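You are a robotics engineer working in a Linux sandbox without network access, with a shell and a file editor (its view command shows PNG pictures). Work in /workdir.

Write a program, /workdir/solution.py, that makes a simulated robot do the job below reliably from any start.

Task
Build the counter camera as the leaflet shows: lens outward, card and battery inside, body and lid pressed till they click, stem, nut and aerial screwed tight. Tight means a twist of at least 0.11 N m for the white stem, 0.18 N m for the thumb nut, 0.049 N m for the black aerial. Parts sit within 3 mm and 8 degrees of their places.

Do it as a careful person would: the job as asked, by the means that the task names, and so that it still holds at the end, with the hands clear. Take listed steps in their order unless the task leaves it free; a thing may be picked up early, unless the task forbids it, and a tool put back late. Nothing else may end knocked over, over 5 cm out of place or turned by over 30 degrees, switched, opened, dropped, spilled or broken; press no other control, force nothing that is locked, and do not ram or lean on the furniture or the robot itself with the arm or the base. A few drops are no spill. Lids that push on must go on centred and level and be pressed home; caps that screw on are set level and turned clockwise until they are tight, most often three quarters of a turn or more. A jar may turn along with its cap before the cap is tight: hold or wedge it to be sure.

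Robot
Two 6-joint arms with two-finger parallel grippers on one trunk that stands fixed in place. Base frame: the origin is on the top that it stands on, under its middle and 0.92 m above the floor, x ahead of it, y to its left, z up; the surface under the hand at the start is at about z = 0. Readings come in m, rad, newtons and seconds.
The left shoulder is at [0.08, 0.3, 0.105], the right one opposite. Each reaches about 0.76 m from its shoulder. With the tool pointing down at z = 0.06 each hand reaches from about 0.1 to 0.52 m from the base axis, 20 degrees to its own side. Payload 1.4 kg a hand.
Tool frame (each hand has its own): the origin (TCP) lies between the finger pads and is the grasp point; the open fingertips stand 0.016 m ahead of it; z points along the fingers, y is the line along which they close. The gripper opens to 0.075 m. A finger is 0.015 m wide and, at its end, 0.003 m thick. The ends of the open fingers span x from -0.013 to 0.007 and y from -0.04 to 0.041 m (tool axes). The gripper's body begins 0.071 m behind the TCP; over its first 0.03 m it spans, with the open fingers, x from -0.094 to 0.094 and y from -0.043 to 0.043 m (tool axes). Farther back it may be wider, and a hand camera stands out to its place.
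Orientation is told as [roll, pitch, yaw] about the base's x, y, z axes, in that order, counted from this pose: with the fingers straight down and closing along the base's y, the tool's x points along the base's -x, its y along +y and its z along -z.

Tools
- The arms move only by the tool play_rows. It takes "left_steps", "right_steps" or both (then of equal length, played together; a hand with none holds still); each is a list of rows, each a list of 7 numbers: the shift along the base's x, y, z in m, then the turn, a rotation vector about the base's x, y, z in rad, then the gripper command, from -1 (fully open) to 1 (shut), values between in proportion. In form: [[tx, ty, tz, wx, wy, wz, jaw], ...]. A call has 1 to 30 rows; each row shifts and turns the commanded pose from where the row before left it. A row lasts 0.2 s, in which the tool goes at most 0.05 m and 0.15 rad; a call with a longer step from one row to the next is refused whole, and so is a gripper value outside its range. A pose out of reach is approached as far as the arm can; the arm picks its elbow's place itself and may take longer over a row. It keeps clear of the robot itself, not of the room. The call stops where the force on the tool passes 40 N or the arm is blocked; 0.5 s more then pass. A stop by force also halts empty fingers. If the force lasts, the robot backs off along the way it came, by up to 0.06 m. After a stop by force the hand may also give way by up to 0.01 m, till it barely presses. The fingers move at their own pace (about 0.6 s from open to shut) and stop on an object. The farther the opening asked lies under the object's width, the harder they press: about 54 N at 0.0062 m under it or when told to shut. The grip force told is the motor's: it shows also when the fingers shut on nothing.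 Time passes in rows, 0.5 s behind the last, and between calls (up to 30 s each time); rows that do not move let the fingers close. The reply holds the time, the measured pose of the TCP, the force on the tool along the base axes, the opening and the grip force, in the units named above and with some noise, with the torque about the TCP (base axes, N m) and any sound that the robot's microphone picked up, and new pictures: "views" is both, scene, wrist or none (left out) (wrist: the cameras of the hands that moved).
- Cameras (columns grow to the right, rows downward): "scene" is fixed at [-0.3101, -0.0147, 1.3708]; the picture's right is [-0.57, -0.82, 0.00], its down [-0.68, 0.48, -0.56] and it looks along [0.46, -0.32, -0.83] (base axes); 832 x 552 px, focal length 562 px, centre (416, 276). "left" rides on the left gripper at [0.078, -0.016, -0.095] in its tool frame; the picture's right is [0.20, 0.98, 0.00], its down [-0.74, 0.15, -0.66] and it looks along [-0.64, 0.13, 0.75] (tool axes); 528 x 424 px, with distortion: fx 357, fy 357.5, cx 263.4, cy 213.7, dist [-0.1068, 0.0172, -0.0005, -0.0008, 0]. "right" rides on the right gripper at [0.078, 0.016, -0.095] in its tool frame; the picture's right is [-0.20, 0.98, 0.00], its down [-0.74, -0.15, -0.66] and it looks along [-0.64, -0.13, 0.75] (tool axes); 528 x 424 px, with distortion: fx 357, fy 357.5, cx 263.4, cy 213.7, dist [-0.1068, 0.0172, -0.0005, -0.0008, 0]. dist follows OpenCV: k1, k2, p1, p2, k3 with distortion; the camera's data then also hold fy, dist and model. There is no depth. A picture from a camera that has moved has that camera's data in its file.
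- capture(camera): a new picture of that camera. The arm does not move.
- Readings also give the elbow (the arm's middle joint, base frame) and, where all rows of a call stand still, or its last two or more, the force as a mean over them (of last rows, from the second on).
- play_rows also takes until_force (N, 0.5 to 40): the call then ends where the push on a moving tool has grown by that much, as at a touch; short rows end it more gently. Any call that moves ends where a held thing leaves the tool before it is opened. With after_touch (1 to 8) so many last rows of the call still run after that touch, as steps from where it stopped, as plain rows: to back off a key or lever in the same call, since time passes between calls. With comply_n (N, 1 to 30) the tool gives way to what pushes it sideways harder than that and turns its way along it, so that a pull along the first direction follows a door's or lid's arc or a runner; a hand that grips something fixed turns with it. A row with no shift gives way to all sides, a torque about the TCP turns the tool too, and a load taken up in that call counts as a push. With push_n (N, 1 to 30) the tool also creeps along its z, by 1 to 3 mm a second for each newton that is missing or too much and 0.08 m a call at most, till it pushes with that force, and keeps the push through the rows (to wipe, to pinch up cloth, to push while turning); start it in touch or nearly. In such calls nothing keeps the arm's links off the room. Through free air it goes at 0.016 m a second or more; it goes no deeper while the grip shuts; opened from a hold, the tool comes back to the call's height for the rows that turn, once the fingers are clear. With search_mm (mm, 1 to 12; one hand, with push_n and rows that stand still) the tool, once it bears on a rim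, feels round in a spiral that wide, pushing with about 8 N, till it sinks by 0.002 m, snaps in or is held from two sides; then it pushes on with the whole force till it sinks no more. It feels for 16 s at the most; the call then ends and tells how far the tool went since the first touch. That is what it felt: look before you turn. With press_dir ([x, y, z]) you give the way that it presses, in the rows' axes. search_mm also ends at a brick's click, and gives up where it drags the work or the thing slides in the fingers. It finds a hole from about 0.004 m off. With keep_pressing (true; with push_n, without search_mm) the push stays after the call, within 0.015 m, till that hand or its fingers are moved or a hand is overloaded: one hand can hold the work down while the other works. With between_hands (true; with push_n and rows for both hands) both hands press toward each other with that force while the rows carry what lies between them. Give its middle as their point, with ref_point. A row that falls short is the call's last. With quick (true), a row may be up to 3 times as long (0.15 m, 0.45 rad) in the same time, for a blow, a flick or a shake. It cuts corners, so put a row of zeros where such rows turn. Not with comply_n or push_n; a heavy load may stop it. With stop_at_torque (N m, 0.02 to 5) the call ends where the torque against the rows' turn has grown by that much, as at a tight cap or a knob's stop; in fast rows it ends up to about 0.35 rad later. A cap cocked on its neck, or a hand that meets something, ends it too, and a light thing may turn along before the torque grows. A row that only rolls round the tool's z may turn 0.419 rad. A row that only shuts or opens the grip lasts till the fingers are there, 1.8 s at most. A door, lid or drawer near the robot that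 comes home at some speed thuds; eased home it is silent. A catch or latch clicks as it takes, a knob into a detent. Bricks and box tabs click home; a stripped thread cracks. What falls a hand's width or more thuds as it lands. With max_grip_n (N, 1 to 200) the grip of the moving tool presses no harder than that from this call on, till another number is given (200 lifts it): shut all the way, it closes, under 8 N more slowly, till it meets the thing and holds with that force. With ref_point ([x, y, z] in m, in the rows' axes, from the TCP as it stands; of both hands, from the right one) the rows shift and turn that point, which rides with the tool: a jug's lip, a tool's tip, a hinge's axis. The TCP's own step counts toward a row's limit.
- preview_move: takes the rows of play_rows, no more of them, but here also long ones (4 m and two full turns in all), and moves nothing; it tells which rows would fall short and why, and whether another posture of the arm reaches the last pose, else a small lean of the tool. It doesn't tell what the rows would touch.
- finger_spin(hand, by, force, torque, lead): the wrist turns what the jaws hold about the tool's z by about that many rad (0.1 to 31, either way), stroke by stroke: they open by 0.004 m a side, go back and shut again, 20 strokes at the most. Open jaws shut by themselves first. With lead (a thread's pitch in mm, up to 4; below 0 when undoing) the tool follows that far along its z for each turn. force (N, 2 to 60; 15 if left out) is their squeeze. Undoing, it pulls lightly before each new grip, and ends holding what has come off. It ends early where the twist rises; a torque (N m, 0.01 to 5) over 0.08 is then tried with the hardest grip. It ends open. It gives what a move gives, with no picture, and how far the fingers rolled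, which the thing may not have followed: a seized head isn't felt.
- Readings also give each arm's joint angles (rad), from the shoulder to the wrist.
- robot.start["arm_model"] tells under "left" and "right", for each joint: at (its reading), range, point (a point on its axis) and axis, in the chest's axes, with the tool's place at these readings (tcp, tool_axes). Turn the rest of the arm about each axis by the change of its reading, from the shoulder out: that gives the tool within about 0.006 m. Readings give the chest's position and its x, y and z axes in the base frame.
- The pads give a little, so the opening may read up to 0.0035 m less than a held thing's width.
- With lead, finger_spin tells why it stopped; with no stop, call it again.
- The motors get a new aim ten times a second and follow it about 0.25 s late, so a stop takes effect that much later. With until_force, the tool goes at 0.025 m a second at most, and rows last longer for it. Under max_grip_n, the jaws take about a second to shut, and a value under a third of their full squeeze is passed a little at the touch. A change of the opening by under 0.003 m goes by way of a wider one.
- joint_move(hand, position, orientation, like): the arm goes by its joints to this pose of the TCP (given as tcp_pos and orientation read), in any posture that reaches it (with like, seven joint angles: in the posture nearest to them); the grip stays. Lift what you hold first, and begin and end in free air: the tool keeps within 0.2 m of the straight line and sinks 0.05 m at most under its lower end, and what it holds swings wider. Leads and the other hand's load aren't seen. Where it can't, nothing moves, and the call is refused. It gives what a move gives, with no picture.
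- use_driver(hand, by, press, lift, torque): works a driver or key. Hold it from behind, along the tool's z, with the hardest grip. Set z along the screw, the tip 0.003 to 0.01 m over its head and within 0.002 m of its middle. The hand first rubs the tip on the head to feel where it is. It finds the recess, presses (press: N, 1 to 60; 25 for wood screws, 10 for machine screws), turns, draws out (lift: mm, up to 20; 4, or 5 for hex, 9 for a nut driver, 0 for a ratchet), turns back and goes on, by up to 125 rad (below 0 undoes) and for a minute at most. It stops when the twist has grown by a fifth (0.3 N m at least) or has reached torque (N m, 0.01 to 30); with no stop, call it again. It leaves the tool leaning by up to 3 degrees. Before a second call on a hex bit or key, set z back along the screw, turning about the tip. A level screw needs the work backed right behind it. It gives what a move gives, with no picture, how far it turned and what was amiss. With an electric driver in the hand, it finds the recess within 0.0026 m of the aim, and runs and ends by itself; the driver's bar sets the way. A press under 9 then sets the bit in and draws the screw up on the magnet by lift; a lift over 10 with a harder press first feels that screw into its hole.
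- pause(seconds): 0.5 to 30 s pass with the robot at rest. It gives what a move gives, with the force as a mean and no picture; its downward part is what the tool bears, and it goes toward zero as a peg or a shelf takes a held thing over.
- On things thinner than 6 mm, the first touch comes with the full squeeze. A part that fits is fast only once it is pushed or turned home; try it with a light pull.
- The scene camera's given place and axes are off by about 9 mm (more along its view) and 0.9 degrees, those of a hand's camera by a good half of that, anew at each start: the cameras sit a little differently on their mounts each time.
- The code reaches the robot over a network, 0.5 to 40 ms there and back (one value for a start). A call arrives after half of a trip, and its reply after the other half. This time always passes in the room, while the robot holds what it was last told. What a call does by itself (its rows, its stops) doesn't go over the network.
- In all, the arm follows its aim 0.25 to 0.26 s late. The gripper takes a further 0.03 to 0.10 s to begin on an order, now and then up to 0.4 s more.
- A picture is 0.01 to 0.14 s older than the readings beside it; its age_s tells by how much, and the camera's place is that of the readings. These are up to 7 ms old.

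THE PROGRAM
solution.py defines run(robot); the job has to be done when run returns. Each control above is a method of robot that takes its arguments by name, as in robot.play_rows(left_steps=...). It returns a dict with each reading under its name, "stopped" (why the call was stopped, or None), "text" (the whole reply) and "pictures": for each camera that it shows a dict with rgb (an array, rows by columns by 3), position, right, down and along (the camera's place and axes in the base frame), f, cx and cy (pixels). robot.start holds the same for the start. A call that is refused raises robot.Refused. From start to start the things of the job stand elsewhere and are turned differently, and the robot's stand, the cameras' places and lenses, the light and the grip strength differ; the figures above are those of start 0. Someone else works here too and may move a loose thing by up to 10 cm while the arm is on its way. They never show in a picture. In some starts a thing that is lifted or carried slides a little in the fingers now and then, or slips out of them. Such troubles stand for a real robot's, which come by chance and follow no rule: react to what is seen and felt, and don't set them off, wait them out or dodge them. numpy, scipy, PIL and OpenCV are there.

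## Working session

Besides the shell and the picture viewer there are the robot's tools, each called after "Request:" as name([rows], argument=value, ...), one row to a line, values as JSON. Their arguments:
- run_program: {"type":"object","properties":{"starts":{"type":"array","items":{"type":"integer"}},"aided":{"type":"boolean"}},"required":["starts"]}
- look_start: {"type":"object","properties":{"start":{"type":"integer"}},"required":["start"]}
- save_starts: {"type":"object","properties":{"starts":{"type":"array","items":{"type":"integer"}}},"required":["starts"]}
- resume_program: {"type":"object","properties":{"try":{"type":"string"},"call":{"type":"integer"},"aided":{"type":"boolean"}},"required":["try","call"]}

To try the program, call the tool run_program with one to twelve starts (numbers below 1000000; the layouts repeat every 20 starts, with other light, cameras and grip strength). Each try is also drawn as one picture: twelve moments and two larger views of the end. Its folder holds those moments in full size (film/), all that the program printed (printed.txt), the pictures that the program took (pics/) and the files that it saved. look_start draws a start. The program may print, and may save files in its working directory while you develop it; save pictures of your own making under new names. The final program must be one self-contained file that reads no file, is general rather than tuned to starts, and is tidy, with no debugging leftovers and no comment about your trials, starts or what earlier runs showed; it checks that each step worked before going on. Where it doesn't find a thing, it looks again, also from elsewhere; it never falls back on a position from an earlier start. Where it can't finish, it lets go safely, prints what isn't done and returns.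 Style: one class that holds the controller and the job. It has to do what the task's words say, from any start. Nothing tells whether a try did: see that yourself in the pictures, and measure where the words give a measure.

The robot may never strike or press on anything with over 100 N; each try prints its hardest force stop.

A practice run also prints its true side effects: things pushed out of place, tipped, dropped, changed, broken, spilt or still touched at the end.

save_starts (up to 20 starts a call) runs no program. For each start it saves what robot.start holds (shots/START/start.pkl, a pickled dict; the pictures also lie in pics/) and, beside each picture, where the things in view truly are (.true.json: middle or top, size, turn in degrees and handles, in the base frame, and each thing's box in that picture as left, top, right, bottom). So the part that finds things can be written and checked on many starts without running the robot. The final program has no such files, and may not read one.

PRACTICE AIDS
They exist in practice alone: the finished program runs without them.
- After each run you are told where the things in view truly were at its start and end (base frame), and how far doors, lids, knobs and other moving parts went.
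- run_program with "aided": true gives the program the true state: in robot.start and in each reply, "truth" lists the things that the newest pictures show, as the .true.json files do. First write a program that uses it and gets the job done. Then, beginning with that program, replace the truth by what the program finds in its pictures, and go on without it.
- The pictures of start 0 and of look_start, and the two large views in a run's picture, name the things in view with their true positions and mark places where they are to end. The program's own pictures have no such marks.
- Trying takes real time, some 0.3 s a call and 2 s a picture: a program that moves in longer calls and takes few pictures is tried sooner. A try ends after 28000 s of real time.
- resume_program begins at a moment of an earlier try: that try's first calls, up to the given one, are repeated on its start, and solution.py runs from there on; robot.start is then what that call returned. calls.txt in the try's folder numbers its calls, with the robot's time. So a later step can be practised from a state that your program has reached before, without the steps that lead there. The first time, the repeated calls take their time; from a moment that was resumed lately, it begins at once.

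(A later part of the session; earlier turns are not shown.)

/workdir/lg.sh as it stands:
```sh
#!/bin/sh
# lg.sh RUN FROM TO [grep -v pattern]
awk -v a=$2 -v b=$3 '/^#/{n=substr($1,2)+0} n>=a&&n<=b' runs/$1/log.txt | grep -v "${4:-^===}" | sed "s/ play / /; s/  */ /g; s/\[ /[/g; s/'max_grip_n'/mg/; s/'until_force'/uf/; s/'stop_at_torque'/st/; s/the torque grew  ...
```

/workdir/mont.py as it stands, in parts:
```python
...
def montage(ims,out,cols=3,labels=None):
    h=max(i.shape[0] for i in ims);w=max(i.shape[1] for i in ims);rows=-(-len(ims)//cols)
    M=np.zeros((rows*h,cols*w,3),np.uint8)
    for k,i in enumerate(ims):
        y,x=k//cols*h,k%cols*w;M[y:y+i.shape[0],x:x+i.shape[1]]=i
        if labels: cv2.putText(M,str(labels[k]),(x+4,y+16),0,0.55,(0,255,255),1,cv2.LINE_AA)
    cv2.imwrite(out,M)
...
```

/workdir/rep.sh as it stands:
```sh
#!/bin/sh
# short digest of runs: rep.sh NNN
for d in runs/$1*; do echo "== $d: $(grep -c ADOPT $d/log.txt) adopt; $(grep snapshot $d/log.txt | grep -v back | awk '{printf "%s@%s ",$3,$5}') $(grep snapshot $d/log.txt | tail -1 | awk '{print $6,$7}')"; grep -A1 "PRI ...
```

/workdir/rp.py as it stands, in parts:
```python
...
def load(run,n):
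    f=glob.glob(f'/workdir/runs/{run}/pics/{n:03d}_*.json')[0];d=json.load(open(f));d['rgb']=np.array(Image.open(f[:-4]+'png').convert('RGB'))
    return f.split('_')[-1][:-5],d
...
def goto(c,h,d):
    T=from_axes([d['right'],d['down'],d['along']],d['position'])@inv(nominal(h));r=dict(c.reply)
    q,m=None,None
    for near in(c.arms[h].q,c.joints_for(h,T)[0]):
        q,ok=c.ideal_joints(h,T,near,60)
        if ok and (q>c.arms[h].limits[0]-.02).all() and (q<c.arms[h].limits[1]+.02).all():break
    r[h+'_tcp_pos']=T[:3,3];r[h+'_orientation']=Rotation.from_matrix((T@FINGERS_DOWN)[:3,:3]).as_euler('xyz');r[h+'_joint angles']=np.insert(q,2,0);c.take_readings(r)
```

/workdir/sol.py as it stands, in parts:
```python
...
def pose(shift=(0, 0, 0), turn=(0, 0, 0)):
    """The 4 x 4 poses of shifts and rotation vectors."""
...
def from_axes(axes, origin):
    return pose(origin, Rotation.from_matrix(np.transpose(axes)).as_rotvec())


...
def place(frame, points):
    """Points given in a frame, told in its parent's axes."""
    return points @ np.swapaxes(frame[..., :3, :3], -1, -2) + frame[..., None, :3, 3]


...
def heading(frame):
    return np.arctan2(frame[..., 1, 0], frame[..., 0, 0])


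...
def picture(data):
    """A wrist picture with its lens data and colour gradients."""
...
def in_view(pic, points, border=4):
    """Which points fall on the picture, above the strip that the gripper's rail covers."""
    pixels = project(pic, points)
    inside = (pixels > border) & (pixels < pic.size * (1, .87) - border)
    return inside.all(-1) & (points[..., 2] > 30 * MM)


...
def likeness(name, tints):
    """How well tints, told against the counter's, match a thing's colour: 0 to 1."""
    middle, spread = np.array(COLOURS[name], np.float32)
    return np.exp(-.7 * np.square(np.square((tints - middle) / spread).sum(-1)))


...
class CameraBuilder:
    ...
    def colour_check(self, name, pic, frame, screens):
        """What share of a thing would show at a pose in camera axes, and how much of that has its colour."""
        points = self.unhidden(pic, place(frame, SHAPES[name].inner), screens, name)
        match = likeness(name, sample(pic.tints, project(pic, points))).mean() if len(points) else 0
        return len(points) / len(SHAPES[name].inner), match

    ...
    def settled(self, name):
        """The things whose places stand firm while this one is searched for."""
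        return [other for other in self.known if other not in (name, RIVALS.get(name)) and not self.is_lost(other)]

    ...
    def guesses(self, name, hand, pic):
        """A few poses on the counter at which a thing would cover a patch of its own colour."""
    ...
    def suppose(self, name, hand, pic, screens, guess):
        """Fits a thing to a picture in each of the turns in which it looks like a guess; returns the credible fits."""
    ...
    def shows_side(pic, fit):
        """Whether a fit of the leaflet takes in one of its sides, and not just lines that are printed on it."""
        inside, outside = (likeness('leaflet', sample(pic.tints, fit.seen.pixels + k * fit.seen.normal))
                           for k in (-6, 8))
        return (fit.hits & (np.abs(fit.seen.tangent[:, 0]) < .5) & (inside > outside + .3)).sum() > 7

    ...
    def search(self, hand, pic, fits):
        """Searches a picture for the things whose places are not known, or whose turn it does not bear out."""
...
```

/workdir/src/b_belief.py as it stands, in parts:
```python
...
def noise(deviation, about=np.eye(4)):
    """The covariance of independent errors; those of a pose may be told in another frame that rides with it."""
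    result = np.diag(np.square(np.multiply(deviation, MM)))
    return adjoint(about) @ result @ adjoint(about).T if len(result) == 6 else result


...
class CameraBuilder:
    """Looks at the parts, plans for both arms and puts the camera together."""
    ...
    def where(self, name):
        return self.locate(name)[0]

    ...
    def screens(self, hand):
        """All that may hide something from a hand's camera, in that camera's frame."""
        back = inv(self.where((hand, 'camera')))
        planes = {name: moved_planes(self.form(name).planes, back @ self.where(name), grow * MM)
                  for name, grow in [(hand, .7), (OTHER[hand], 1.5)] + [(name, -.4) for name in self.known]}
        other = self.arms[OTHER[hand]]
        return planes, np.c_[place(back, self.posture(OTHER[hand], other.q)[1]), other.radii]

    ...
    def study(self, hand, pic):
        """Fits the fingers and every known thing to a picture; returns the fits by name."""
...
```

```bash
cd /workdir && ./rep.sh 019; ls runs/019_start33 | head -20; ls runs/019_start33/pics | head; ls runs/019_start33/pics | wc -l; cat rp.py; grep -v "play\|join" runs/019_start33/log.txt | cut -c1-170 | head -70
```

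```text
== runs/019_start28: 15 adopt; stem@89 arm@200 nut@232 body@400 card@435 battery@478 lid@670  t1609 cpu250
the battery did not go into its seat @ 642 a latch did not take @ 796 a latch did not take @ 871 a latch did not take @ 946 a latch did not take @ 1023 a latch did not take @ 1103 a latch did not take @ 1180 a latch did not take @ 1258 PRINT Giving up: too many setbacks. Not done: lid, aerial 

430 snap 1;691 pop 0;728 snap 1;745 pop 0;762 snap 1;775 pop 0;787 snap 1;818 pop 0;835 snap 1;849 pop 0;867 snap 1;893 pop 0;896 snap 1;897 pop 0;927 snap 1;930 pop 0;1049 snap 1;1050 pop 0;
== runs/019_start29: 16 adopt; stem@44 arm@154 nut@188 body@447 card@486 battery@519 lid@553 aerial@598 retighten@758  t1081 cpu167
PRINT The camera is built. 

481 snap 1;550 snap 2;629 pop 1;756 snap 2;758 snap 3;
== runs/019_start30: 13 adopt; stem@161 arm@284 nut@470 body@641 card@674  t1017 cpu217
the arm did not go into its seat @ 390 no hand gets the card to its seat @ 674 no hand gets the card to its seat @ 674 no hand gets the card to its seat @ 674 no hand gets the card to its seat @ 674 no hand gets the card to its seat @ 674 no hand gets the card to its seat @ 674 no hand gets the card to its seat @ 674 PRINT Giving up: too many setbacks. Not done: card, battery, lid, aerial 

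669 snap 1;
== runs/019_start31: 12 adopt; stem@32 arm@150 nut@189  t2727 cpu356
the nut did not come tight @ 645 the nut did not come tight @ 981 the nut did not come tight @ 1318 the nut did not come tight @ 1667 the nut did not come tight @ 2011 the nut did not come tight @ 2363 the nut did not come tight @ 2719 PRINT Giving up: too many setbacks. Not done: nut, body, card, battery, lid, aerial 


== runs/019_start32: 19 adopt; stem@143 arm@261 nut@307 body@510 card@572 battery@612 lid@652 aerial@689 retighten@872  t1244 cpu232
the arm slipped out of the fingers @ 272 PRINT The camera is built. 

567 snap 1;687 snap 2;734 pop 1;869 snap 2;
== runs/019_start33: 12 adopt;  
PRINT Giving up: found no leaflet and no body. Not done: stem, arm, nut, body, card, battery, lid, aerial 


== runs/019_start34: 16 adopt; stem@116 arm@230  t444 cpu109
the arm was not where it had been seen @ 233 the left arm found no free way @ 236 the left arm found no free way @ 237 the left arm found no free way @ 238 the left arm found no free way @ 239 the left arm found no free way @ 240 the left arm found no free way @ 241 PRINT Giving up: too many setbacks. Not done: arm, nut, body, card, battery, lid, aerial 


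== runs/019_start35: 15 adopt; stem@175 arm@288 nut@341 body@507 card@543 battery@591 lid@621 aerial@659 retighten@862  t1374 cpu275
no hand has room to get there @ 845 PRINT The camera is built. 

538 snap 1;656 snap 2;694 pop 1;859 snap 2;
calls.txt
film
film.png
log.txt
ov_008.jpg
ov_010.jpg
ov_012.jpg
ov_014.jpg
ov_016.jpg
ov_018.jpg
ov_020.jpg
ov_022.jpg
ov_024.jpg
ov_026.jpg
ov_028.jpg
ov_030.jpg
ov_032.jpg
ov_034.jpg
ov_036.jpg
ov_038.jpg
000_left.json
000_left.png
000_right.json
000_right.png
000_scene.json
000_scene.png
010_left.json
010_left.png
013_right.json
013_right.png
302
"""offline helpers: load saved pictures, set readings from them"""
from devx import *
import json,glob
from PIL import Image
def load(run,n):
    f=glob.glob(f'/workdir/runs/{run}/pics/{n:03d}_*.json')[0];d=json.load(open(f));d['rgb']=np.array(Image.open(f[:-4]+'png').convert('RGB'))
    return f.split('_')[-1][:-5],d
def nominal(h):
    st=pickle.load(open('/workdir/shots/0/start.pkl','rb'));c=CameraBuilder(Record(start=st));return c.value[h,'camera']
def goto(c,h,d):
    T=from_axes([d['right'],d['down'],d['along']],d['position'])@inv(nominal(h));r=dict(c.reply)
    q,m=None,None
    for near in(c.arms[h].q,c.joints_for(h,T)[0]):
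        q,ok=c.ideal_joints(h,T,near,60)
        if ok and (q>c.arms[h].limits[0]-.02).all() and (q<c.arms[h].limits[1]+.02).all():break
    r[h+'_tcp_pos']=T[:3,3];r[h+'_orientation']=Rotation.from_matrix((T@FINGERS_DOWN)[:3,:3]).as_euler('xyz');r[h+'_joint angles']=np.insert(q,2,0);c.take_readings(r)
#8   look l left:103/93/2w
ADOPT 8 aerial [426 211  51] y164 t0 | true [426, 214, 52] -108.0 0 merit 0.91
ADOPT 8 nut [532 219   7] y-77 t0 | true [525, 227, 8] 167.0 0 merit 0.89
#10   look r righ:100/91/3w
ADOPT 10 block [ 308 -144   10] y-109 t0 | true [309, -147, 10] -112.0 0 merit 0.95
ADOPT 10 card [ 283 -134   24] y70 t1 | true [285, -137, 24] -112.0 0 merit 0.65
#12   look r righ:100/96/0 bloc:130/95/4w card:34/63/5w
ADOPT 12 foot [168  13  17] y-0 t0 | true [170, 8, 17] 101.0 0 merit 0.78
ADOPT 12 lid [ 206 -236   12] y81 t0 | true [209, -240, 12] 81.0 0 merit 0.79
#14   look r righ:100/88/1 bloc:130/96/2w lid:78/92/1 foot:102/85/2 card:26/71/12
ADOPT 14 battery [297  82  28] y-134 t0 | true [301, 82, 29] -136.0 0 merit 0.84
#16   look l left:103/97/0 foot:73/95/4w batt:65/100/3w aeri:83/98/0w nut:36/95/0w
ADOPT 16 board [351 269   6] y-107 t0 | true [354, 268, 10] -108.0 0 merit 0.75
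#18   look l left:103/94/0 aeri:83/97/0w nut:48/98/0 boar:305/72/3
ADOPT 18 stem [442 272  57] y23 t1 | true [444, 271, 59] -108.0 0 merit 0.75
#20   look r righ:100/87/0 bloc:119/87/1 card:24/87/2
#22   look l left:103/99/0 boar:161/65/6w
#24   look r righ:99/88/0 batt:64/100/0w aeri:75/96/1
#26   look l left:103/94/0 boar:172/67/7
#28   look r righ:100/88/0 bloc:51/86/1 foot:133/86/0 card:20/82/1 batt:71/96/3
#30   look l left:103/99/0 boar:146/85/14 aeri:81/94/9 nut:35/96/0 stem:91/98/4w
#32   look l left:103/96/0 boar:48/94/5 batt:31/96/1w stem:33/96/1 aeri:81/97/5 nut:52/91/1
ADOPT 32 arm [435  77   7] y37 t0 | true [438, 78, 7] 38.0 0 merit 0.86
#34   look l left:103/96/0 boar:48/88/2 foot:16/50/8! batt:71/93/1 aeri:60/95/1 nut:52/92/0 arm:144/96/1
#36   look l left:103/96/0 boar:64/80/2 foot:120/86/3w
#38   look r righ:99/86/0
#40   look r righ:100/92/0 lid:29/100/0 foot:140/88/6
#42   look l left:103/93/0 boar:223/75/10 arm:100/85/15 batt:68/88/2 stem:28/96/11
#44   look l left:103/93/0 boar:192/72/18w arm:18/89/0 stem:48/99/0 aeri:79/74/2 nut:52/93/7
#46   look l left:103/98/0 boar:265/70/10w
#48   look r righ:100/89/0 bloc:103/92/0 lid:81/89/0 card:26/75/0
#50   look l left:103/98/0 boar:85/58/4 stem:32/96/9 nut:21/94/10
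#52   look r righ:100/91/0 boar:258/70/5w
#54   look r righ:100/93/0 arm:10/70/0w!
#56   look r righ:100/96/0 bloc:119/92/2 lid:57/94/5 card:26/69/4
#58   look r righ:100/97/0 foot:141/86/2 bloc:137/94/1 lid:54/71/6 batt:19/98/0 card:26/87/1
#60   look r righ:100/95/0 lid:41/91/2
#62   look l left:103/98/0 boar:213/80/5w stem:66/91/6 nut:16/96/0
#64   look l left:103/96/0 boar:110/79/39 arm:130/82/0w stem:98/89/17 aeri:82/96/8 nut:52/99/0
#66   look r righ:100/86/0 boar:92/51/2w! foot:90/86/0 batt:71/91/2
#68   look l left:103/93/0 boar:35/92/1 arm:48/95/3 aeri:35/94/10 nut:52/91/2
#70   look l left:103/93/0 boar:30/96/2 stem:99/92/4 aeri:40/95/2 nut:35/76/2
#72   look r righ:100/86/0 boar:313/70/4 arm:55/69/4 batt:47/93/2 stem:99/80/0w aeri:81/91/16 nut:33/86/12
#74   look r righ:100/95/0 arm:17/75/7 bloc:67/99/10 lid:22/71/3 card:26/82/5
#76   look l left:103/92/0 lid:76/97/1
#79   look l left:103/98/0
#81   look r righ:100/93/0 boar:208/55/8 arm:14/100/1 foot:92/93/4 batt:71/91/4 aeri:45/100/0w
#83   look r righ:100/91/0 bloc:127/79/1 foot:13/68/2! lid:49/71/0 card:25/81/5
#85   look r righ:100/97/0 boar:119/62/2 foot:38/84/1 batt:12/85/0
#87   look r righ:100/95/0 foot:116/78/0 bloc:99/77/0 lid:71/91/2 batt:16/91/0 card:26/85/0
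#89   look l left:103/97/0 boar:114/67/7 stem:77/93/0w
#91   look r righ:100/92/0 arm:94/66/14 bloc:55/80/8 foot:36/66/3 batt:50/98/0
#93   look r righ:100/90/0
#95   look r righ:100/98/0 boar:117/70/3
#97   look l left:103/96/0 boar:171/67/16 arm:129/86/0 stem:98/89/0w batt:17/98/2 aeri:81/98/19
#99   look l left:103/97/0 boar:255/65/4 stem:51/99/2
#101   look r righ:100/91/0 bloc:91/96/0 lid:71/88/0 foot:25/82/4 card:26/75/0w
#103   look r righ:100/93/0 bloc:127/82/0 foot:28/57/0! lid:33/93/0 card:26/81/0
#105   look l left:103/97/0 bloc:65/80/2 lid:87/94/0 card:8/84/1!
#107   look l left:103/97/0 boar:50/67/1
#109   look l left:103/98/0 boar:249/72/16w
#111   look r righ:100/94/0 arm:165/92/4 bloc:9/100/7 batt:47/90/4
#113   look r righ:100/87/0
#115   look l left:103/94/0 boar:41/82/0w foot:127/88/1 arm:153/76/2 batt:59/100/0 bloc:133/96/12 card:24/88/3
#117   look r righ:100/90/0 bloc:113/93/1 lid:47/100/0 card:26/84/5
#119   look l left:103/95/0 arm:156/76/2 bloc:114/90/2 card:23/94/1
#121   look l left:103/96/0 boar:34/94/3 stem:38/94/9
#123   look l left:103/96/0 boar:126/81/9 arm:162/77/6 stem:96/98/1 aeri:77/95/3 nut:52/96/16 batt:71/89/1
#125   look l left:103/91/0 foot:20/88/0 lid:55/97/2
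#128   look l left:103/95/0
```

```bash
cd /workdir && ls runs/019_start33/pics | sed -n 7,40p | tr '\n' ' '; head -20 runs/019_start33/calls.txt | cut -c1-150; cat mont.py; cat det.py
```

```text
010_left.json 010_left.png 013_right.json 013_right.png 016_right.json 016_right.png 019_right.json 019_right.png 022_left.json 022_left.png 024_left.json 024_left.png 027_right.json 027_right.png 029_left.json 029_left.png 032_right.json 032_right.png 035_left.json 035_left.png 038_right.json 038_right.png 041_left.json 041_left.png 044_left.json 044_left.png 046_left.json 046_left.png 049_left.json 049_left.png 052_right.json 052_right.png 055_right.json 055_right.png 1 1.2 s play_rows
2 4.1 s play_rows
3 4.9 s joint_move
4 6.0 s play_rows
5 9.2 s play_rows
6 9.9 s joint_move
7 12.2 s play_rows
8 12.2 s capture
9 19.8 s play_rows
10 19.8 s capture
11 28.3 s play_rows
12 28.3 s capture
13 33.4 s play_rows
14 33.5 s capture
15 40.3 s play_rows
16 40.3 s capture
17 44.9 s play_rows
18 45.0 s capture
19 49.3 s play_rows
20 49.3 s capture
import sys,cv2,numpy as np
def montage(ims,out,cols=3,labels=None):
    h=max(i.shape[0] for i in ims);w=max(i.shape[1] for i in ims);rows=-(-len(ims)//cols)
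    M=np.zeros((rows*h,cols*w,3),np.uint8)
    for k,i in enumerate(ims):
        y,x=k//cols*h,k%cols*w;M[y:y+i.shape[0],x:x+i.shape[1]]=i
        if labels: cv2.putText(M,str(labels[k]),(x+4,y+16),0,0.55,(0,255,255),1,cv2.LINE_AA)
    cv2.imwrite(out,M)
if __name__=='__main__':
    out,cols,sc,flip=sys.argv[1],int(sys.argv[2]),float(sys.argv[3]),int(sys.argv[4]);fs=sys.argv[5:]
    ims=[cv2.resize(cv2.imread(f),None,fx=sc,fy=sc,interpolation=cv2.INTER_CUBIC if sc>1 else cv2.INTER_AREA) for f in fs]
    if flip: ims=[i[::-1,::-1] for i in ims]
    montage(ims,out,cols,[f.split('/')[-1][:-4] for f in fs])
"""replay random survey pictures through study+search"""
from tk import *
from devx import tpose as tp,NAMES as NM
from mont import montage
PER={'foot':1e-3,'stem':1e-3,'nut':1e-3,'aerial':1e-3,'lid':np.pi,'battery':np.pi,'card':np.pi}
ims=[];lab=[]
for s in map(int,sys.argv[2:]):
    L=pickle.load(open(f'runs/005_start{s}/log.pkl','rb'));T={NM[o['name']]:tp(o) for n,k,r in L for o in r.get('truth',[]) if o['name'] in NM}
    V=pickle.load(open(f'v/V{s}.pkl','rb'))[0];S=[];last=None
    for n,k,r in L[1:]:
        if 'left_tcp_pos' in r:last=r
        S+=[(last,h,d) for h,d in r['pictures'].items() if h!='scene']
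    S=[x for x,w in zip(S,V) if w.C[2,3]>.21 and w.C[2,2]<-.55]
    for seed in range(int(sys.argv[1])):
        rng=np.random.default_rng(seed);c=CameraBuilder(Record(start=L[0][2]));t=time.time();ev=[]
        def err(k):
            m=SHAPES[k].middle[None];return norm(place(c.where(k),m)-place(T[k],m))*1e3,abs(wrapped(heading(c.where(k))-heading(T[k]),PER.get(k,2*np.pi)))/DEG
        ad=c.adopt
        def adopt(k,h,f):
            ad(k,h,f);d,y=err(k);bad=d>45 or y>14;ev.append('%d:%s%s'%(i,k[:4],'(BAD d%d y%d m%.2f s%.2f)'%(d,y,f.merit,f.shown) if bad else ''))
            if bad:
                im=(255*(pic.rgb[...,::-1]/255.)**.7).astype(np.uint8)
                for u,v in f.seen.pixels:cv2.circle(im,(int(u),int(v)),1,(0,0,255),-1)
                ims.append(cv2.resize(im[::-1,::-1],None,fx=.6,fy=.6));lab.append('%d.%d %s'%(s,seed,k))
        c.adopt=adopt
        for i,j in enumerate(rng.permutation(len(S))[:30]):
            r,h,d=S[j];c.take_readings(r);pic=picture(d);c.search(h,pic,c.study(h,pic))
            if min(c.trust.values())>=2:break
        print(s,seed,'views',i+1,'t%.0f'%(time.time()-t),*ev,'| open',[k for k in c.trust if c.trust[k]<2],'wrong',['%s %d %d'%(k,*err(k)) for k in c.known if err(k)[0]>12 or err(k)[1]>6],flush=True)
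if ims:montage(ims[:18],'v/d%s.png'%sys.argv[2],6,lab)
```

View /workdir/runs/019_start33/pics/000_scene.png

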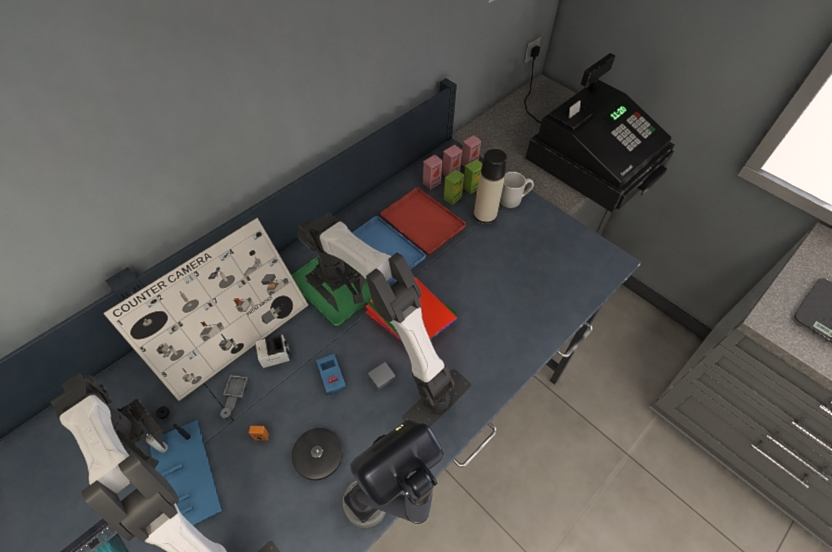

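```bash
cd /workdir && cat > t6.py <<'E'
from rp import *
from mont import montage
run='019_start33';fs=sorted(glob.glob(f'runs/{run}/pics/*.json'))[3:]
ims=[];lab=[]
st=pickle.load(open('shots/0/start.pkl','rb'));lens=picture(st['pictures']['left'])
for f in fs:
    d=json.load(open(f));C=from_axes([d['right'],d['down'],d['along']],d['position'])
    p=place(inv(C),np.array([[.458,-.073,.035]]))
    if in_view(lens,p,20)[0]:
        im=cv2.imread(f[:-4]+'png');ims.append(cv2.resize(im[::-1,::-1],None,fx=.5,fy=.5));lab.append(f.split('/')[-1][:5]+' %.2f'%norm(p))
print(len(ims));montage(ims[:24],'v/m.png',6,lab)
E
python3 t6.py; grep -i "leaflet\|body" runs/019_start33/printed.txt | head
```

```text
29
Giving up: found no leaflet and no body. Not done: stem, arm, nut, body, card, battery, lid, aerial
```

View /workdir/v/m.png

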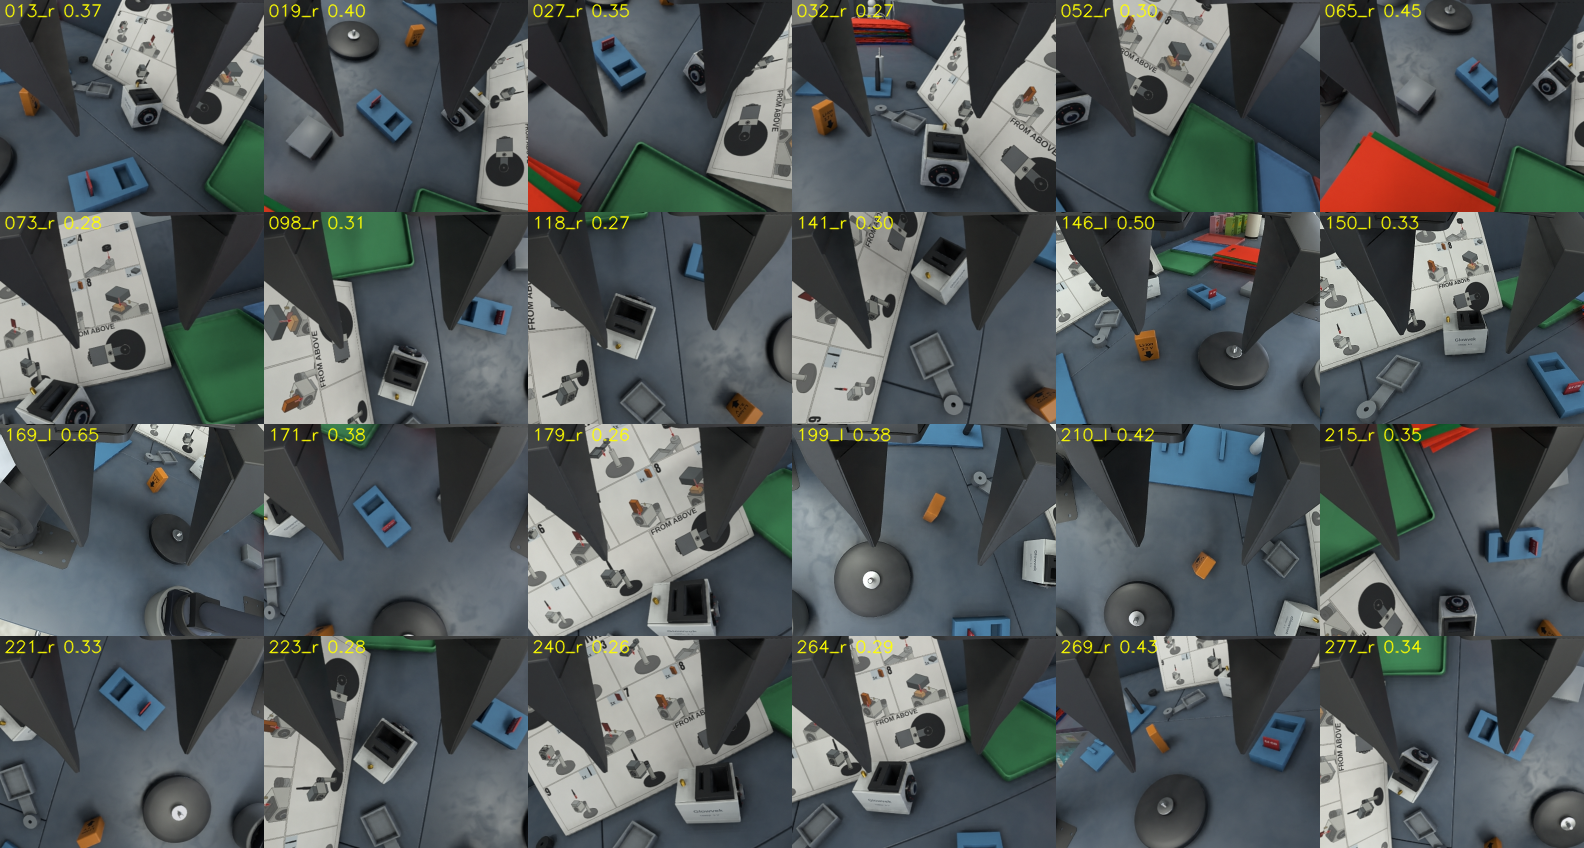

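```bash
cd /workdir && export OMP_NUM_THREADS=1 && cat > t6.py <<'E'
from rp import *
from mont import montage
run='019_start33';fs=sorted(glob.glob(f'runs/{run}/pics/*.json'))[3:]
st=pickle.load(open('shots/0/start.pkl','rb'));c=CameraBuilder(Record(start=st))
ims=[]
for f in fs[:16]:
    n=int(f.split('/')[-1][:3]);h,d=load(run,n);goto(c,h,d);pic=picture(d);fits=c.study(h,pic)
    if n in(13,32,52,27):
        L=likeness('leaflet',pic.tints);B=likeness('body',pic.tints)
        bright=pic.tints[...,0]>.6
        print(n,np.percentile(pic.tints[bright],[10,50,90],axis=0).round(2).tolist(),np.round(c.arms[h].counter_tints[-1],2))
        ims+=[d['rgb'][::-1,::-1,::-1],np.dstack([L,L,B])[::-1,::-1]*255]
        for name in('leaflet','body'):
            planes,balls=c.screens(h);screens={k:planes[k] for k in c.settled(name)+list(SIDE)},balls
            for g in c.guesses(name,h,pic):
                fo=c.suppose(name,h,pic,screens,g);print('  ',name,g[:3,3].round(3)*1e3,heading(g)/DEG,[(round(f.merit,2),round(f.shown,2)) for f in fo])
    c.search(h,pic,fits)
montage([i.astype(np.uint8) for i in ims],'v/m.png',4)
E
python3 t6.py
```

```text
13 [[0.71, 0.24, 0.0], [0.88, 0.26, 0.0], [0.97, 0.26, 0.01]] [ 4.4 -0.2  0. ]
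   leaflet [645.  69.   0.] -115.6068470999383 []
   leaflet [659. -40.   0.] -92.3146915992911 [(np.float64(0.61), 0.48)]
   leaflet [699. 165.   0.] -90.20234400322994 []
   body [564.  36.   0.] 123.83909244225018 []
   body [ 653. -234.    0.] 94.34766784358008 []
   body [581. -73.   0.] 120.4732878273246 []
27 [[0.63, 0.21, 0.0], [0.67, 0.22, 0.0], [0.73, 0.22, 0.01]] [ 4.6 -0.2  0. ]
   leaflet [657. -52.   0.] -107.1389564945306 [(np.float64(0.68), 0.28)]
   leaflet [ 633. -289.    0.] -89.37368227524681 []
   body [612.  39.   0.] 127.43284421775923 []
   body [598.   2.   0.] 102.043891284607 []
   body [ 637. -189.    0.] 115.09752032136714 []
32 [[0.64, 0.22, 0.0], [0.73, 0.23, 0.01], [0.82, 0.23, 0.01]] [ 4.5 -0.2  0. ]
   leaflet [666. 108.   0.] -106.17487363164454 []
   leaflet [ 594. -114.    0.] -95.18604989010716 []
   leaflet [ 536. -225.    0.] -115.1479990300177 []
   body [569. 176.   0.] 140.61381041854892 []
   body [560. 138.   0.] 153.3924064441236 []
   body [549.  87.   0.] 148.7086380293566 []
52 [[0.7, 0.26, -0.0], [0.92, 0.27, 0.0], [0.98, 0.28, 0.01]] [ 4.3 -0.2  0. ]
   leaflet [690. -77.   0.] -69.37512212367895 []
   leaflet [ 696. -240.    0.] -115.54113422912135 []
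   leaflet [440. -54.   0.] -71.47942697960367 []
   body [697. -92.   0.] -41.58955698763315 []
   body [ 672. -116.    0.] 95.72069969813461 []
   body [ 698. -175.    0.] 152.21479298735335 []
```

```bash
cd /workdir && export OMP_NUM_THREADS=1 && cat > t6.py <<'E'
from rp import *
from mont import montage
run='019_start33';fs=sorted(glob.glob(f'runs/{run}/pics/*.json'))[3:]
st=pickle.load(open('shots/0/start.pkl','rb'));c=CameraBuilder(Record(start=st))
ims=[];lab=[]
for f in fs[:46]:
    n=int(f.split('/')[-1][:3]);h,d=load(run,n);goto(c,h,d);pic=picture(d);fits=c.study(h,pic)
    if n in(13,32,52,27,73,98):
        for name in('leaflet',):
            planes,balls=c.screens(h);screens={k:planes[k] for k in c.settled(name)+list(SIDE)},balls
            g=pose((.657,-.052,0),-107*DEG*Z)
            fit=c.fit(name,h,pic,screens,noise((20,20,.3,2,2,150)),g)
            im=d['rgb'][...,::-1].copy()
            for (a,b),hit in zip(fit.seen.pixels,fit.hits):cv2.circle(im,(int(a),int(b)),2,(0,255,0) if hit else (0,0,255),-1)
            T=c.where((h,'camera'))@fit.frame
            print(n,fit.quality,fit.count,fit.surprise,c.shows_side(pic,fit),c.colour_check(name,pic,fit.frame,screens),T[:3,3]*1e3,heading(T)/DEG)
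            ims.append(im[::-1,::-1]);lab.append(n)
montage([i.astype(np.uint8) for i in ims],'v/m.png',3,lab)
E
python3 t6.py; grep -h -A6 '"camera leaflet"' shots/13/*scene*.true.json shots/13/pics/*scene*.true.json 2>/dev/null | head -20; grep "ADOPT.*leaflet" runs/019*/log.txt runs/015*/log.txt | cut -c1-140
```

```text
13 0.8333333333333334 108.0 10.401011232420355 True (0.4307692307692308, np.float32(0.80041593)) [624.1  -5.7  -1.8] -85.50228377774486
27 0.5142857142857145 52.499999999999986 13.876983698044906 False (0.2653846153846154, np.float32(0.5965355)) [617.1 -52.8  -9.4] -104.0575543931941
32 0.8876404494382022 89.0 8.46408317026107 True (0.3576923076923077, np.float32(0.8135274)) [629.4  -6.7  -4.7] -86.44180984867785
52 0.5332167832167832 57.199999999999996 2.9971331967431545 True (0.15, np.float32(0.74210453)) [653.7 -20.2  -3.6] -95.90592109069887
73 0.851063829787234 94.0 6.2885324316308875 True (0.5269230769230769, np.float32(0.80288184)) [650.2 -23.9 -13.5] -88.66193203779484
98 0.7 50.0 5.377886356798653 False (0.22692307692307692, np.float32(0.7045856)) [637.4 -27.2 -13.8] -90.85726380010857
runs/019_start28/log.txt:ADOPT 87 leaflet [626 -89 132] y-91 t0 | true [624, -78, 133] -90.0 0 merit 0.92
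runs/019_start29/log.txt:ADOPT 10 leaflet [576 -86 132] y-88 t0 merit 0.66
runs/019_start30/log.txt:ADOPT 36 leaflet [561  18 132] y-90 t0 | true [574, 22, 133] -90.0 0 merit 0.79
runs/019_start31/log.txt:ADOPT 10 leaflet [650 -28 132] y-88 t0 merit 0.66
runs/019_start32/log.txt:ADOPT 74 leaflet [615 -82 132] y-86 t0 | true [624, -78, 133] -90.0 0 merit 0.71
runs/019_start32/log.txt:ADOPT 141 leaflet [620 -76 132] y-89 t0 | true [624, -78, 133] -90.0 0 merit 0.80
runs/019_start34/log.txt:ADOPT 14 leaflet [637 -21 132] y-89 t0 merit 0.81
runs/019_start35/log.txt:ADOPT 173 leaflet [570 -40 132] y-90 t0 | true [574, -28, 133] -90.0 0 merit 0.65
runs/015_start20/log.txt:ADOPT 95 leaflet [605 -39 132] y-86 t0 | true [606, -47, 133] -87.0 0 merit 0.81
runs/015_start21/log.txt:ADOPT 20 leaflet [682 -89 132] y-110 t0 | true [621, -61, 133] -93.0 0 merit 0.68
runs/015_start21/log.txt:ADOPT 72 leaflet [618 -63 132] y-94 t0 | true [621, -61, 133] -93.0 0 merit 0.86
runs/015_start22/log.txt:ADOPT 61 leaflet [586 -31 132] y-90 t0 | true [574, -28, 133] -90.0 0 merit 0.78
runs/015_start23/log.txt:ADOPT 32 leaflet [ 643 -114  132] y-83 t0 | true [624, -78, 133] -90.0 0 merit 0.65
runs/015_start23/log.txt:ADOPT 165 leaflet [628 -82 132] y-90 t0 | true [624, -78, 133] -90.0 0 merit 0.91
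runs/015_start24/log.txt:ADOPT 187 leaflet [613 -22 132] y-93 t0 | true [611, -25, 133] -93.0 0 merit 0.88
runs/015_start25/log.txt:ADOPT 8 leaflet [608  85 132] y-82 t0 merit 0.68
runs/015_start26/log.txt:ADOPT 30 leaflet [616 -55 132] y-93 t0 | true [613, -58, 133] -93.0 0 merit 0.86
runs/015_start27/log.txt:ADOPT 30 leaflet [649 -39 132] y-92 t0 | true [624, -28, 133] -90.0 0 merit 0.76
```

View /workdir/v/m.png

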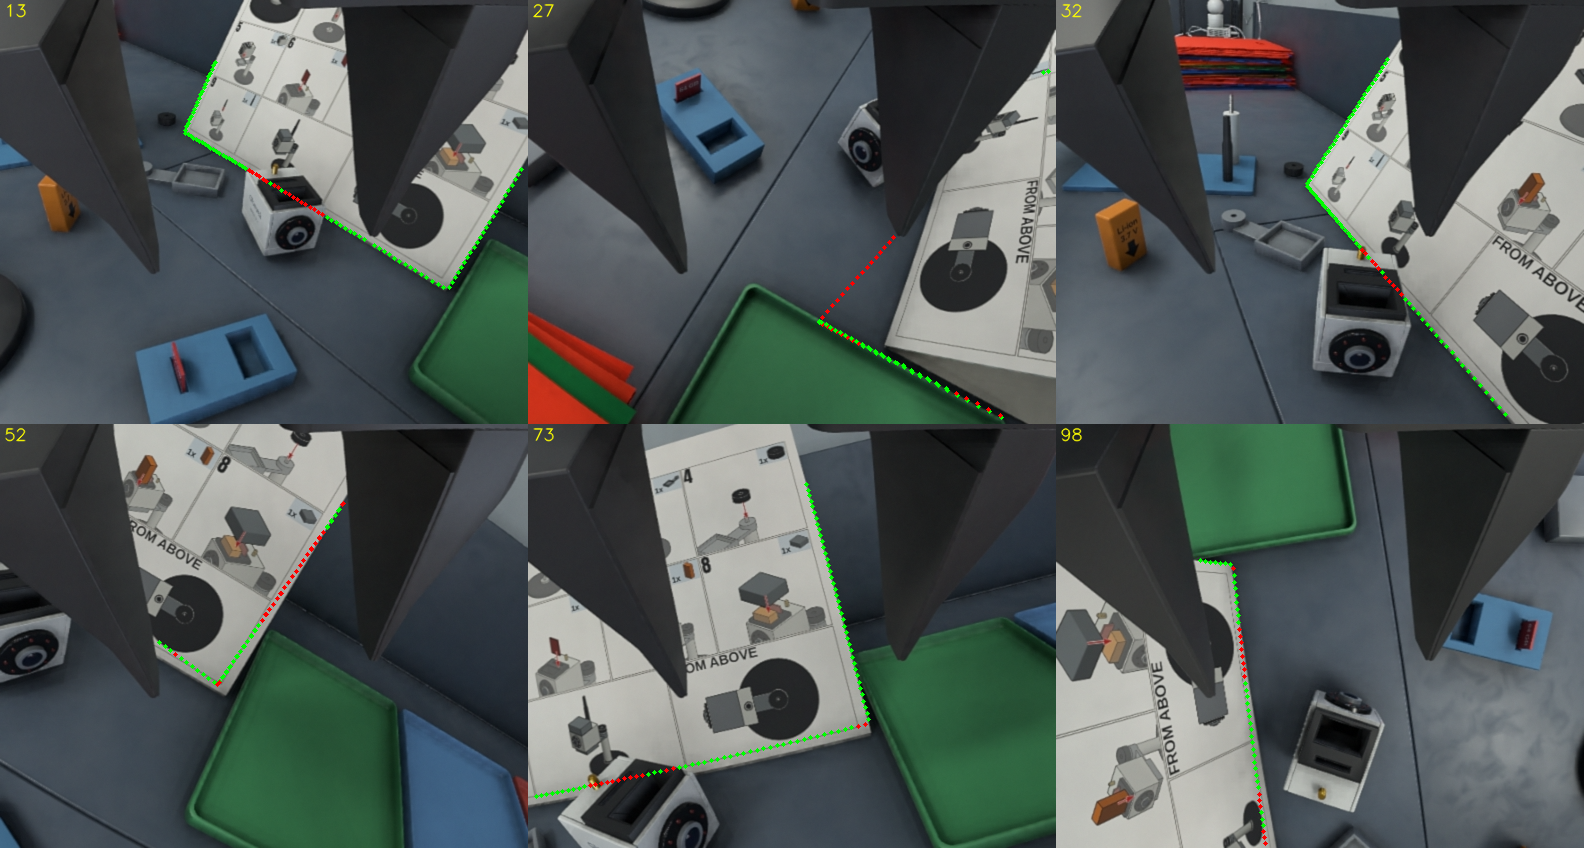

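```bash
cd /workdir && grep -n "stroke\|FEEL\|SLID\|PICK\|DONE" runs/019_start31/log.txt | awk -F: '{print $2}' | sed -n '14,75p' | cut -c1-120; W=170 ./lg.sh 019_start31 330 350
```

```text
PICK 150 left arm yaw 60 pitch 20
SLID 164 arm [ -3.7   0.5  -4.1  49.8  -3.5 -71. ]
FEEL 181 arm [-0.2  1.  30.   3.7 -2.5 -1.6] True 1 -> [-0.1  0.9 20.5]
DONE arm [352 -34 101] y-82 t6 | true [349, -40, 101] -82.0 6 rise -2.9 foot 66 stem-foot 160 arm-stem 52
PICK 189 left nut yaw 0 pitch 20
SLID 202 nut [   0.9   -0.8   -0.4  -50.  -126.1  212.1]
SLID 207 nut [  -0.5    0.4    1.    25.6   87.7 -132.8]
FEEL 217 nut [-1.3  0.6 10.9  0.1  5.7 -2.2] True 3 -> [-0.5  2.2  8.7]
SLID 226 nut [ -2.9  -1.    0.  -28.1 117.  -63.7]
SLID 231 nut [ -0.3  -0.5   0.2  30.7 -97.   46.6]
FEEL 240 nut [ 0.7 -1.8 12.7 -2.   3.  -1.9] False 3 -> [ 0.3 -1.5 10.5]
SLID 258 nut [ -3.3  -0.8  -1.6 -18.5 -52.7  71.9]
FEEL 262 nut [ 1.6  0.9 13.3  4.2 -0.8 -2.1] False 3 -> [-0.6 -0.3  9.4]
SLID 267 nut [  3.7   0.7   1.1   7.6  64.  -40. ]
SLID 268 nut [ -3.   -2.   -2.5 -27.1  -6.6  54.9]
SLID 273 nut [   4.3    3.1    1.5   57.4    8.5 -118.8]
FEEL 280 nut [-2.3  1.1 14.3  0.3  6.5  0.8] False 3 -> [-2.8  1.6 10.1]
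SLID 286 nut [ -1.3  -0.9  -0.5 -11.3 -66.2  82.2]
FEEL 301 nut [ 0.1  0.3 16.   4.4 -5.9  4.4] True 2 -> [0.5 0.3 5.9]
stroke 323 nut 8 False sq22 rise 7.5 foot 66.0
stroke 330 nut 8 False sq22 rise 6.9 foot 66.0
stroke 338 nut 8 False sq22 rise 6.1 foot 66.0
stroke 344 nut 8 False sq22 rise 6.1 foot 66.0
stroke 351 nut 8 False sq22 rise 6.0 foot 66.0
stroke 358 nut 8 False sq22 rise 5.6 foot 66.0
stroke 366 nut 8 False sq22 rise 5.4 foot 66.0
stroke 373 nut 8 False sq22 rise 5.1 foot 66.0
stroke 380 nut 8 False sq22 rise 4.8 foot 66.0
stroke 389 nut 8 False sq22 rise 4.6 foot 66.0
stroke 398 nut 8 False sq22 rise 4.4 foot 66.0
stroke 405 nut 8 False sq22 rise 4.1 foot 66.0
stroke 412 nut 8 False sq22 rise 3.9 foot 66.0
stroke 418 nut 8 False sq22 rise 3.5 foot 66.0
stroke 427 nut 8 False sq22 rise 3.3 foot 66.0
stroke 434 nut 8 False sq22 rise 3.1 foot 66.0
stroke 441 nut 8 False sq22 rise 2.9 foot 66.0
stroke 449 nut 8 False sq22 rise 2.6 foot 66.0
stroke 455 nut 8 False sq22 rise 2.5 foot 66.0
stroke 463 nut 8 False sq22 rise 2.3 foot 66.0
stroke 471 nut 8 False sq22 rise 2.0 foot 66.0
stroke 478 nut 8 True sq22 rise 1.9 foot 66.0
stroke 486 nut 8 True sq22 rise 2.1 foot 66.0
stroke 493 nut 8 True sq22 rise 2.1 foot 66.0
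stroke 500 nut 8 True sq22 rise 2.1 foot 66.0
stroke 507 nut 8 True sq22 rise 2.1 foot 66.0
stroke 515 nut 8 True sq22 rise 2.0 foot 66.0
stroke 522 nut 8 True sq22 rise 2.2 foot 66.0
stroke 529 nut 8 True sq22 rise 2.2 foot 66.0
stroke 536 nut 8 True sq22 rise 2.2 foot 66.0
stroke 543 nut 8 True sq22 rise 2.2 foot 66.0
stroke 549 nut 8 True sq22 rise 2.0 foot 66.0
stroke 556 nut 8 True sq22 rise 2.1 foot 66.0
stroke 563 nut 8 True sq22 rise 2.2 foot 66.0
stroke 570 nut 8 True sq22 rise 2.2 foot 66.0
stroke 577 nut 8 True sq22 rise 2.1 foot 66.0
stroke 584 nut 8 True sq22 rise 2.0 foot 66.0
stroke 592 nut 8 True sq22 rise 2.2 foot 66.0
stroke 599 nut 8 True sq22 rise 2.1 foot 66.0
stroke 606 nut 8 True sq22 rise 2.1 foot 66.0
stroke 613 nut 8 True sq22 rise 2.1 foot 66.0
stroke 620 nut 8 True sq22 rise 2.0 foot 66.0
stroke 627 nut 8 True sq22 rise 2.1 foot 66.0
#330 r n15 [396.8 -26.5 128.2] F[0 0 0] M-0.03 w39.0 g0 
stroke 330 nut 8 False sq22 rise 6.9 foot 66.0
#331 look r righ:84/91/0 arm:126/85/0w foot:27/92/1 nut:53/85/3 leaf:66/95/0 boar:223/64/2 stem:36/90/1 batt:64/96/1 aeri:36/95/0
#332 look l left:102/93/0 arm:152/81/1 body:302/79/1 leaf:73/79/11 stem:36/88/0 nut:52/59/8 bloc:98/83/0 card:29/82/0
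#333 r n1 [398.8 -26.2 126.9] F[-5 -3 -3] M0.06 w39.0 g0 
#334 r n1 [399.5 -28.6 126.8] F[-2 -1 -1] M-0.02 w39.0 g0 
#335 r n1 [398.5 -28.5 127.2] F[-1 0 -0] M-0.02 w27.4 g19 {mg: 22.0} 
#336 r n14 [398.9 -28.1 127.2] F[-1 0 0] M0.02 w27.4 g20 {st: 0.27} 
#337 r n1 [399.1 -28.2 127.1] F[0 0 1] M0.02 w39.4 g0 
#338 r n15 [397.7 -27 127.6] F[-1 -1 -2] M-0.02 w39.4 g0 
stroke 338 nut 8 False sq22 rise 6.1 foot 66.0
#339 look r righ:86/88/0 arm:125/81/0w foot:28/92/0 nut:53/82/2 leaf:65/100/1 boar:220/62/12 stem:37/93/1 batt:63/93/13 aeri:38/93/2
#340 look l left:102/93/0 arm:152/83/3 body:302/81/0 leaf:73/76/7 stem:36/88/0 nut:52/47/1! bloc:98/76/1 card:29/86/0
#341 r n1 [398.8 -26.7 128 ] F[-1 0 1] M0.00 w28.7 g18 {mg: 22.0} 
#342 r n14 [400.3 -28.9 127.6] F[-2 -2 -0] M0.09 w28.5 g18 {st: 0.27} 
#343 r n1 [400.4 -28.9 127.9] F[-1 -1 -1] M-0.01 w38.8 g0 
#344 r n15 [397.7 -26.8 127.5] F[-2 -0 -1] M-0.05 w38.8 g0 
stroke 344 nut 8 False sq22 rise 6.1 foot 66.0
#345 look r righ:84/91/0 arm:126/83/0w foot:27/92/0 nut:53/86/3 leaf:66/100/0 boar:221/56/6 stem:36/93/1 batt:64/94/7 aeri:38/93/1
#346 look l left:102/92/0 arm:153/80/2 body:302/80/0 leaf:73/75/7 stem:37/89/0 nut:52/58/2 bloc:98/81/0 card:26/89/0
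#347 r n1 [400.3 -27.2 127.6] F[-2 -1 -1] M-0.02 w38.8 g0 
#348 r n1 [399.2 -27.7 126.8] F[-5 -2 0] M0.00 w29.1 g19 {mg: 22.0} 
#349 r n14 [399.4 -28 126.6] F[-3 -5 -0] M0.03 w28.9 g18 {st: 0.27} 
#350 r n1 [400 -28.7 126.1] F[1 -1 0] M0.01 w38.8 g0 
```

```bash
cd /workdir && W=200 ./lg.sh 019_start28 478 520; ls runs/019_start28/*.pkl
```

```text
#478 look l left:106/88/0 body:201/79/0 arm:34/88/0 foot:34/100/0 nut:33/80/0 card:22/91/0 bloc:21/95/0 lid:81/93/0 batt:71/99/0
DONE card [191 -67 166] y-3 | true [192, -53, 166] -3.0 0 rise -0.6 foot -160 stem-foot 33 arm-stem 124 nut-stem -61
PICK 478 right battery yaw 90 pitch 30
#479 r n12 [344 -45.5 82.9] F[0 0 -0] M-0.02 w50.3 g0 
#480 look r righ:100/92/0 body:24/91/3 arm:66/69/4w boar:296/70/6 batt:65/98/1 foot:114/76/0 stem:52/96/2 nut:33/81/6w aeri:82/91/17
#481 r n1 [344.3 -46 81.8] F[-0 0 2] M0.02 w50.3 g0 
#482 r n3 [344.5 -46 57 ] F[0 -1 2] M-0.06 w50.3 g0 {uf: 15} 
#483 look r righ:100/90/0 body:13/69/5! lid:29/100/0 arm:45/84/0 boar:285/58/9 batt:65/95/1 foot:97/71/3 stem:61/90/3 nut:16/62/1! aeri:81/85/13
#484 r n1 [344.9 -45.6 50.9] F[-1 1 0] M0.02 w50.3 g0 
#485 r n1 [344.2 -45.2 49.5] F[1 1 0] M-0.01 w33.6 g26 {mg: 30} 
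#486 r n4 [342.5 -45.8 77.9] F[-3 -2 -3] M0.02 w33.6 g26 
#487 r n1 [343.8 -46.1 85.7] F[-2 -1 -2] M-0.06 w33.6 g26 
#488 r n15 [190.3 -105.8 242 ] F[1 0 0] M0.00 w33.6 g26 
#489 look r body:116/60/26! batt:51/96/1w
#490 l n9 [198.2 -12.2 241.7] F[-1 0 -1] M0.00 w74.8 g0 
#491 look r body:119/65/8w batt:51/98/0
#492 look l left:106/90/0 body:211/63/16 arm:78/73/9w boar:11/76/8! batt:55/95/6 foot:81/74/18 card:19/57/21! nut:51/89/1 stem:37/72/0 bloc:73/73/4 lid:81/89/1
#493 r n9 [183.1 -115.5 218.4] F[-1 -1 3] M0.01 w33.6 g26 
#494 r n1 [183.3 -114.8 217.8] F[-1 -5 9] M0.09 w33.6 g27 
#495 r n1 [183.9 -113.8 216.2] F[-1 -4 7] M0.03 w33.6 g26 
#496 r n1 [184.4 -113.7 216.4] F[-1 -4 8] M-0.02 w33.6 g26 
#497 look r body:147/45/30! batt:51/98/0
#498 look l left:106/91/0 body:198/57/7 arm:47/78/0 boar:11/82/0 batt:54/97/1w foot:82/72/2 nut:51/85/0 card:21/54/30! stem:39/72/0 bloc:45/68/1 lid:81/88/1
#499 r n3 [186.3 -108.7 216.5] F[-2 -4 10] M0.10 w33.6 g26 
#500 r n1 [186.4 -107.8 216.6] F[-1 -6 9] M0.13 w33.6 g26 
#501 r n1 [186.8 -107.3 216.6] F[-2 -4 10] M0.05 w33.6 g26 
#502 r n1 [187.1 -106.7 216.5] F[-2 -4 10] M0.04 w33.6 g26 
SLID 503 battery [-0.3 -3 -2 -29.4 0.1 11.2]
#503 look r body:151/46/15! batt:59/91/11
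#504 look l left:106/91/0 body:198/61/0 arm:61/85/0 boar:11/92/0 batt:55/97/6 foot:80/78/0 nut:51/89/0 card:20/47/32! stem:38/76/0 bloc:44/72/1 lid:81/86/0
#505 r n1 [189 -103.1 219.6] F[-1 -3 10] M0.02 w33.6 g26 
#506 r n1 [189.5 -103.1 219.7] F[-1 -2 10] M0.01 w33.6 g26 
#507 r n1 [190 -102.7 218.9] F[-2 -4 7] M0.03 w33.6 g27 
#508 r n1 [190.5 -103.3 219.7] F[-2 -2 9] M0.02 w33.5 g27 
#509 r n4 [192.3 -99.7 216.8] F[-2 -3 10] M0.01 w33.5 g27 
#510 r n3 [192 -100.2 219.5] F[-1 0 6] M-0.04 w33.5 g26 
#511 r n2 [192.1 -100.2 219.3] F[-1 -1 7] M0.08 w33.5 g27 
FEEL 508 battery [0.9 4.6 57.9 28.8 -14.1 0.7] False 3 -> [2.8 8.6 56.9]
#512 r n2 [190.9 -100.2 220.3] F[1 -0 0] M0.06 w33.5 g26 
SLID 513 battery [-1.2 -6 0.8 -144.4 25.3 -8.3]
#513 look r body:109/50/8! batt:57/97/15
#514 look l left:106/91/0 body:197/51/78! arm:39/74/0 boar:11/79/0 batt:56/97/3 foot:81/81/0 nut:51/85/2 card:19/45/17! stem:37/78/0 bloc:46/59/1 lid:81/88/0
#515 r n3 [190 -105.2 220.4] F[1 1 2] M-0.02 w33.5 g26 
#516 r n1 [190 -106 220] F[-1 1 4] M-0.04 w33.5 g26 
#517 r n1 [190.2 -106.1 219.9] F[-0 0 5] M-0.02 w33.5 g26 
#518 r n1 [190.3 -106.3 219.7] F[-1 -0 6] M-0.02 w33.5 g27 
#519 look r body:108/47/10! batt:57/97/0
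#520 look l left:106/92/0 body:195/57/2 arm:54/83/0 boar:11/89/0 batt:58/98/1 foot:80/77/0 nut:51/87/0 card:19/40/11! stem:39/77/0 bloc:44/66/0 lid:81/87/0
runs/019_start28/snap_arm.pkl
runs/019_start28/snap_back1023.pkl
runs/019_start28/snap_back1103.pkl
runs/019_start28/snap_back1180.pkl
runs/019_start28/snap_back1258.pkl
runs/019_start28/snap_back642.pkl
runs/019_start28/snap_back796.pkl
runs/019_start28/snap_back871.pkl
runs/019_start28/snap_back946.pkl
runs/019_start28/snap_battery.pkl
runs/019_start28/snap_body.pkl
runs/019_start28/snap_card.pkl
runs/019_start28/snap_lid.pkl
runs/019_start28/snap_nut.pkl
runs/019_start28/snap_stem.pkl
```

```bash
cd /workdir && cd runs/019_start28 && python3 ../../mont.py ../../v/m.png 3 0.55 0 ov_478.jpg ov_489.jpg ov_491.jpg ov_492.jpg ov_497.jpg ov_498.jpg
```

```text
(no output)
```

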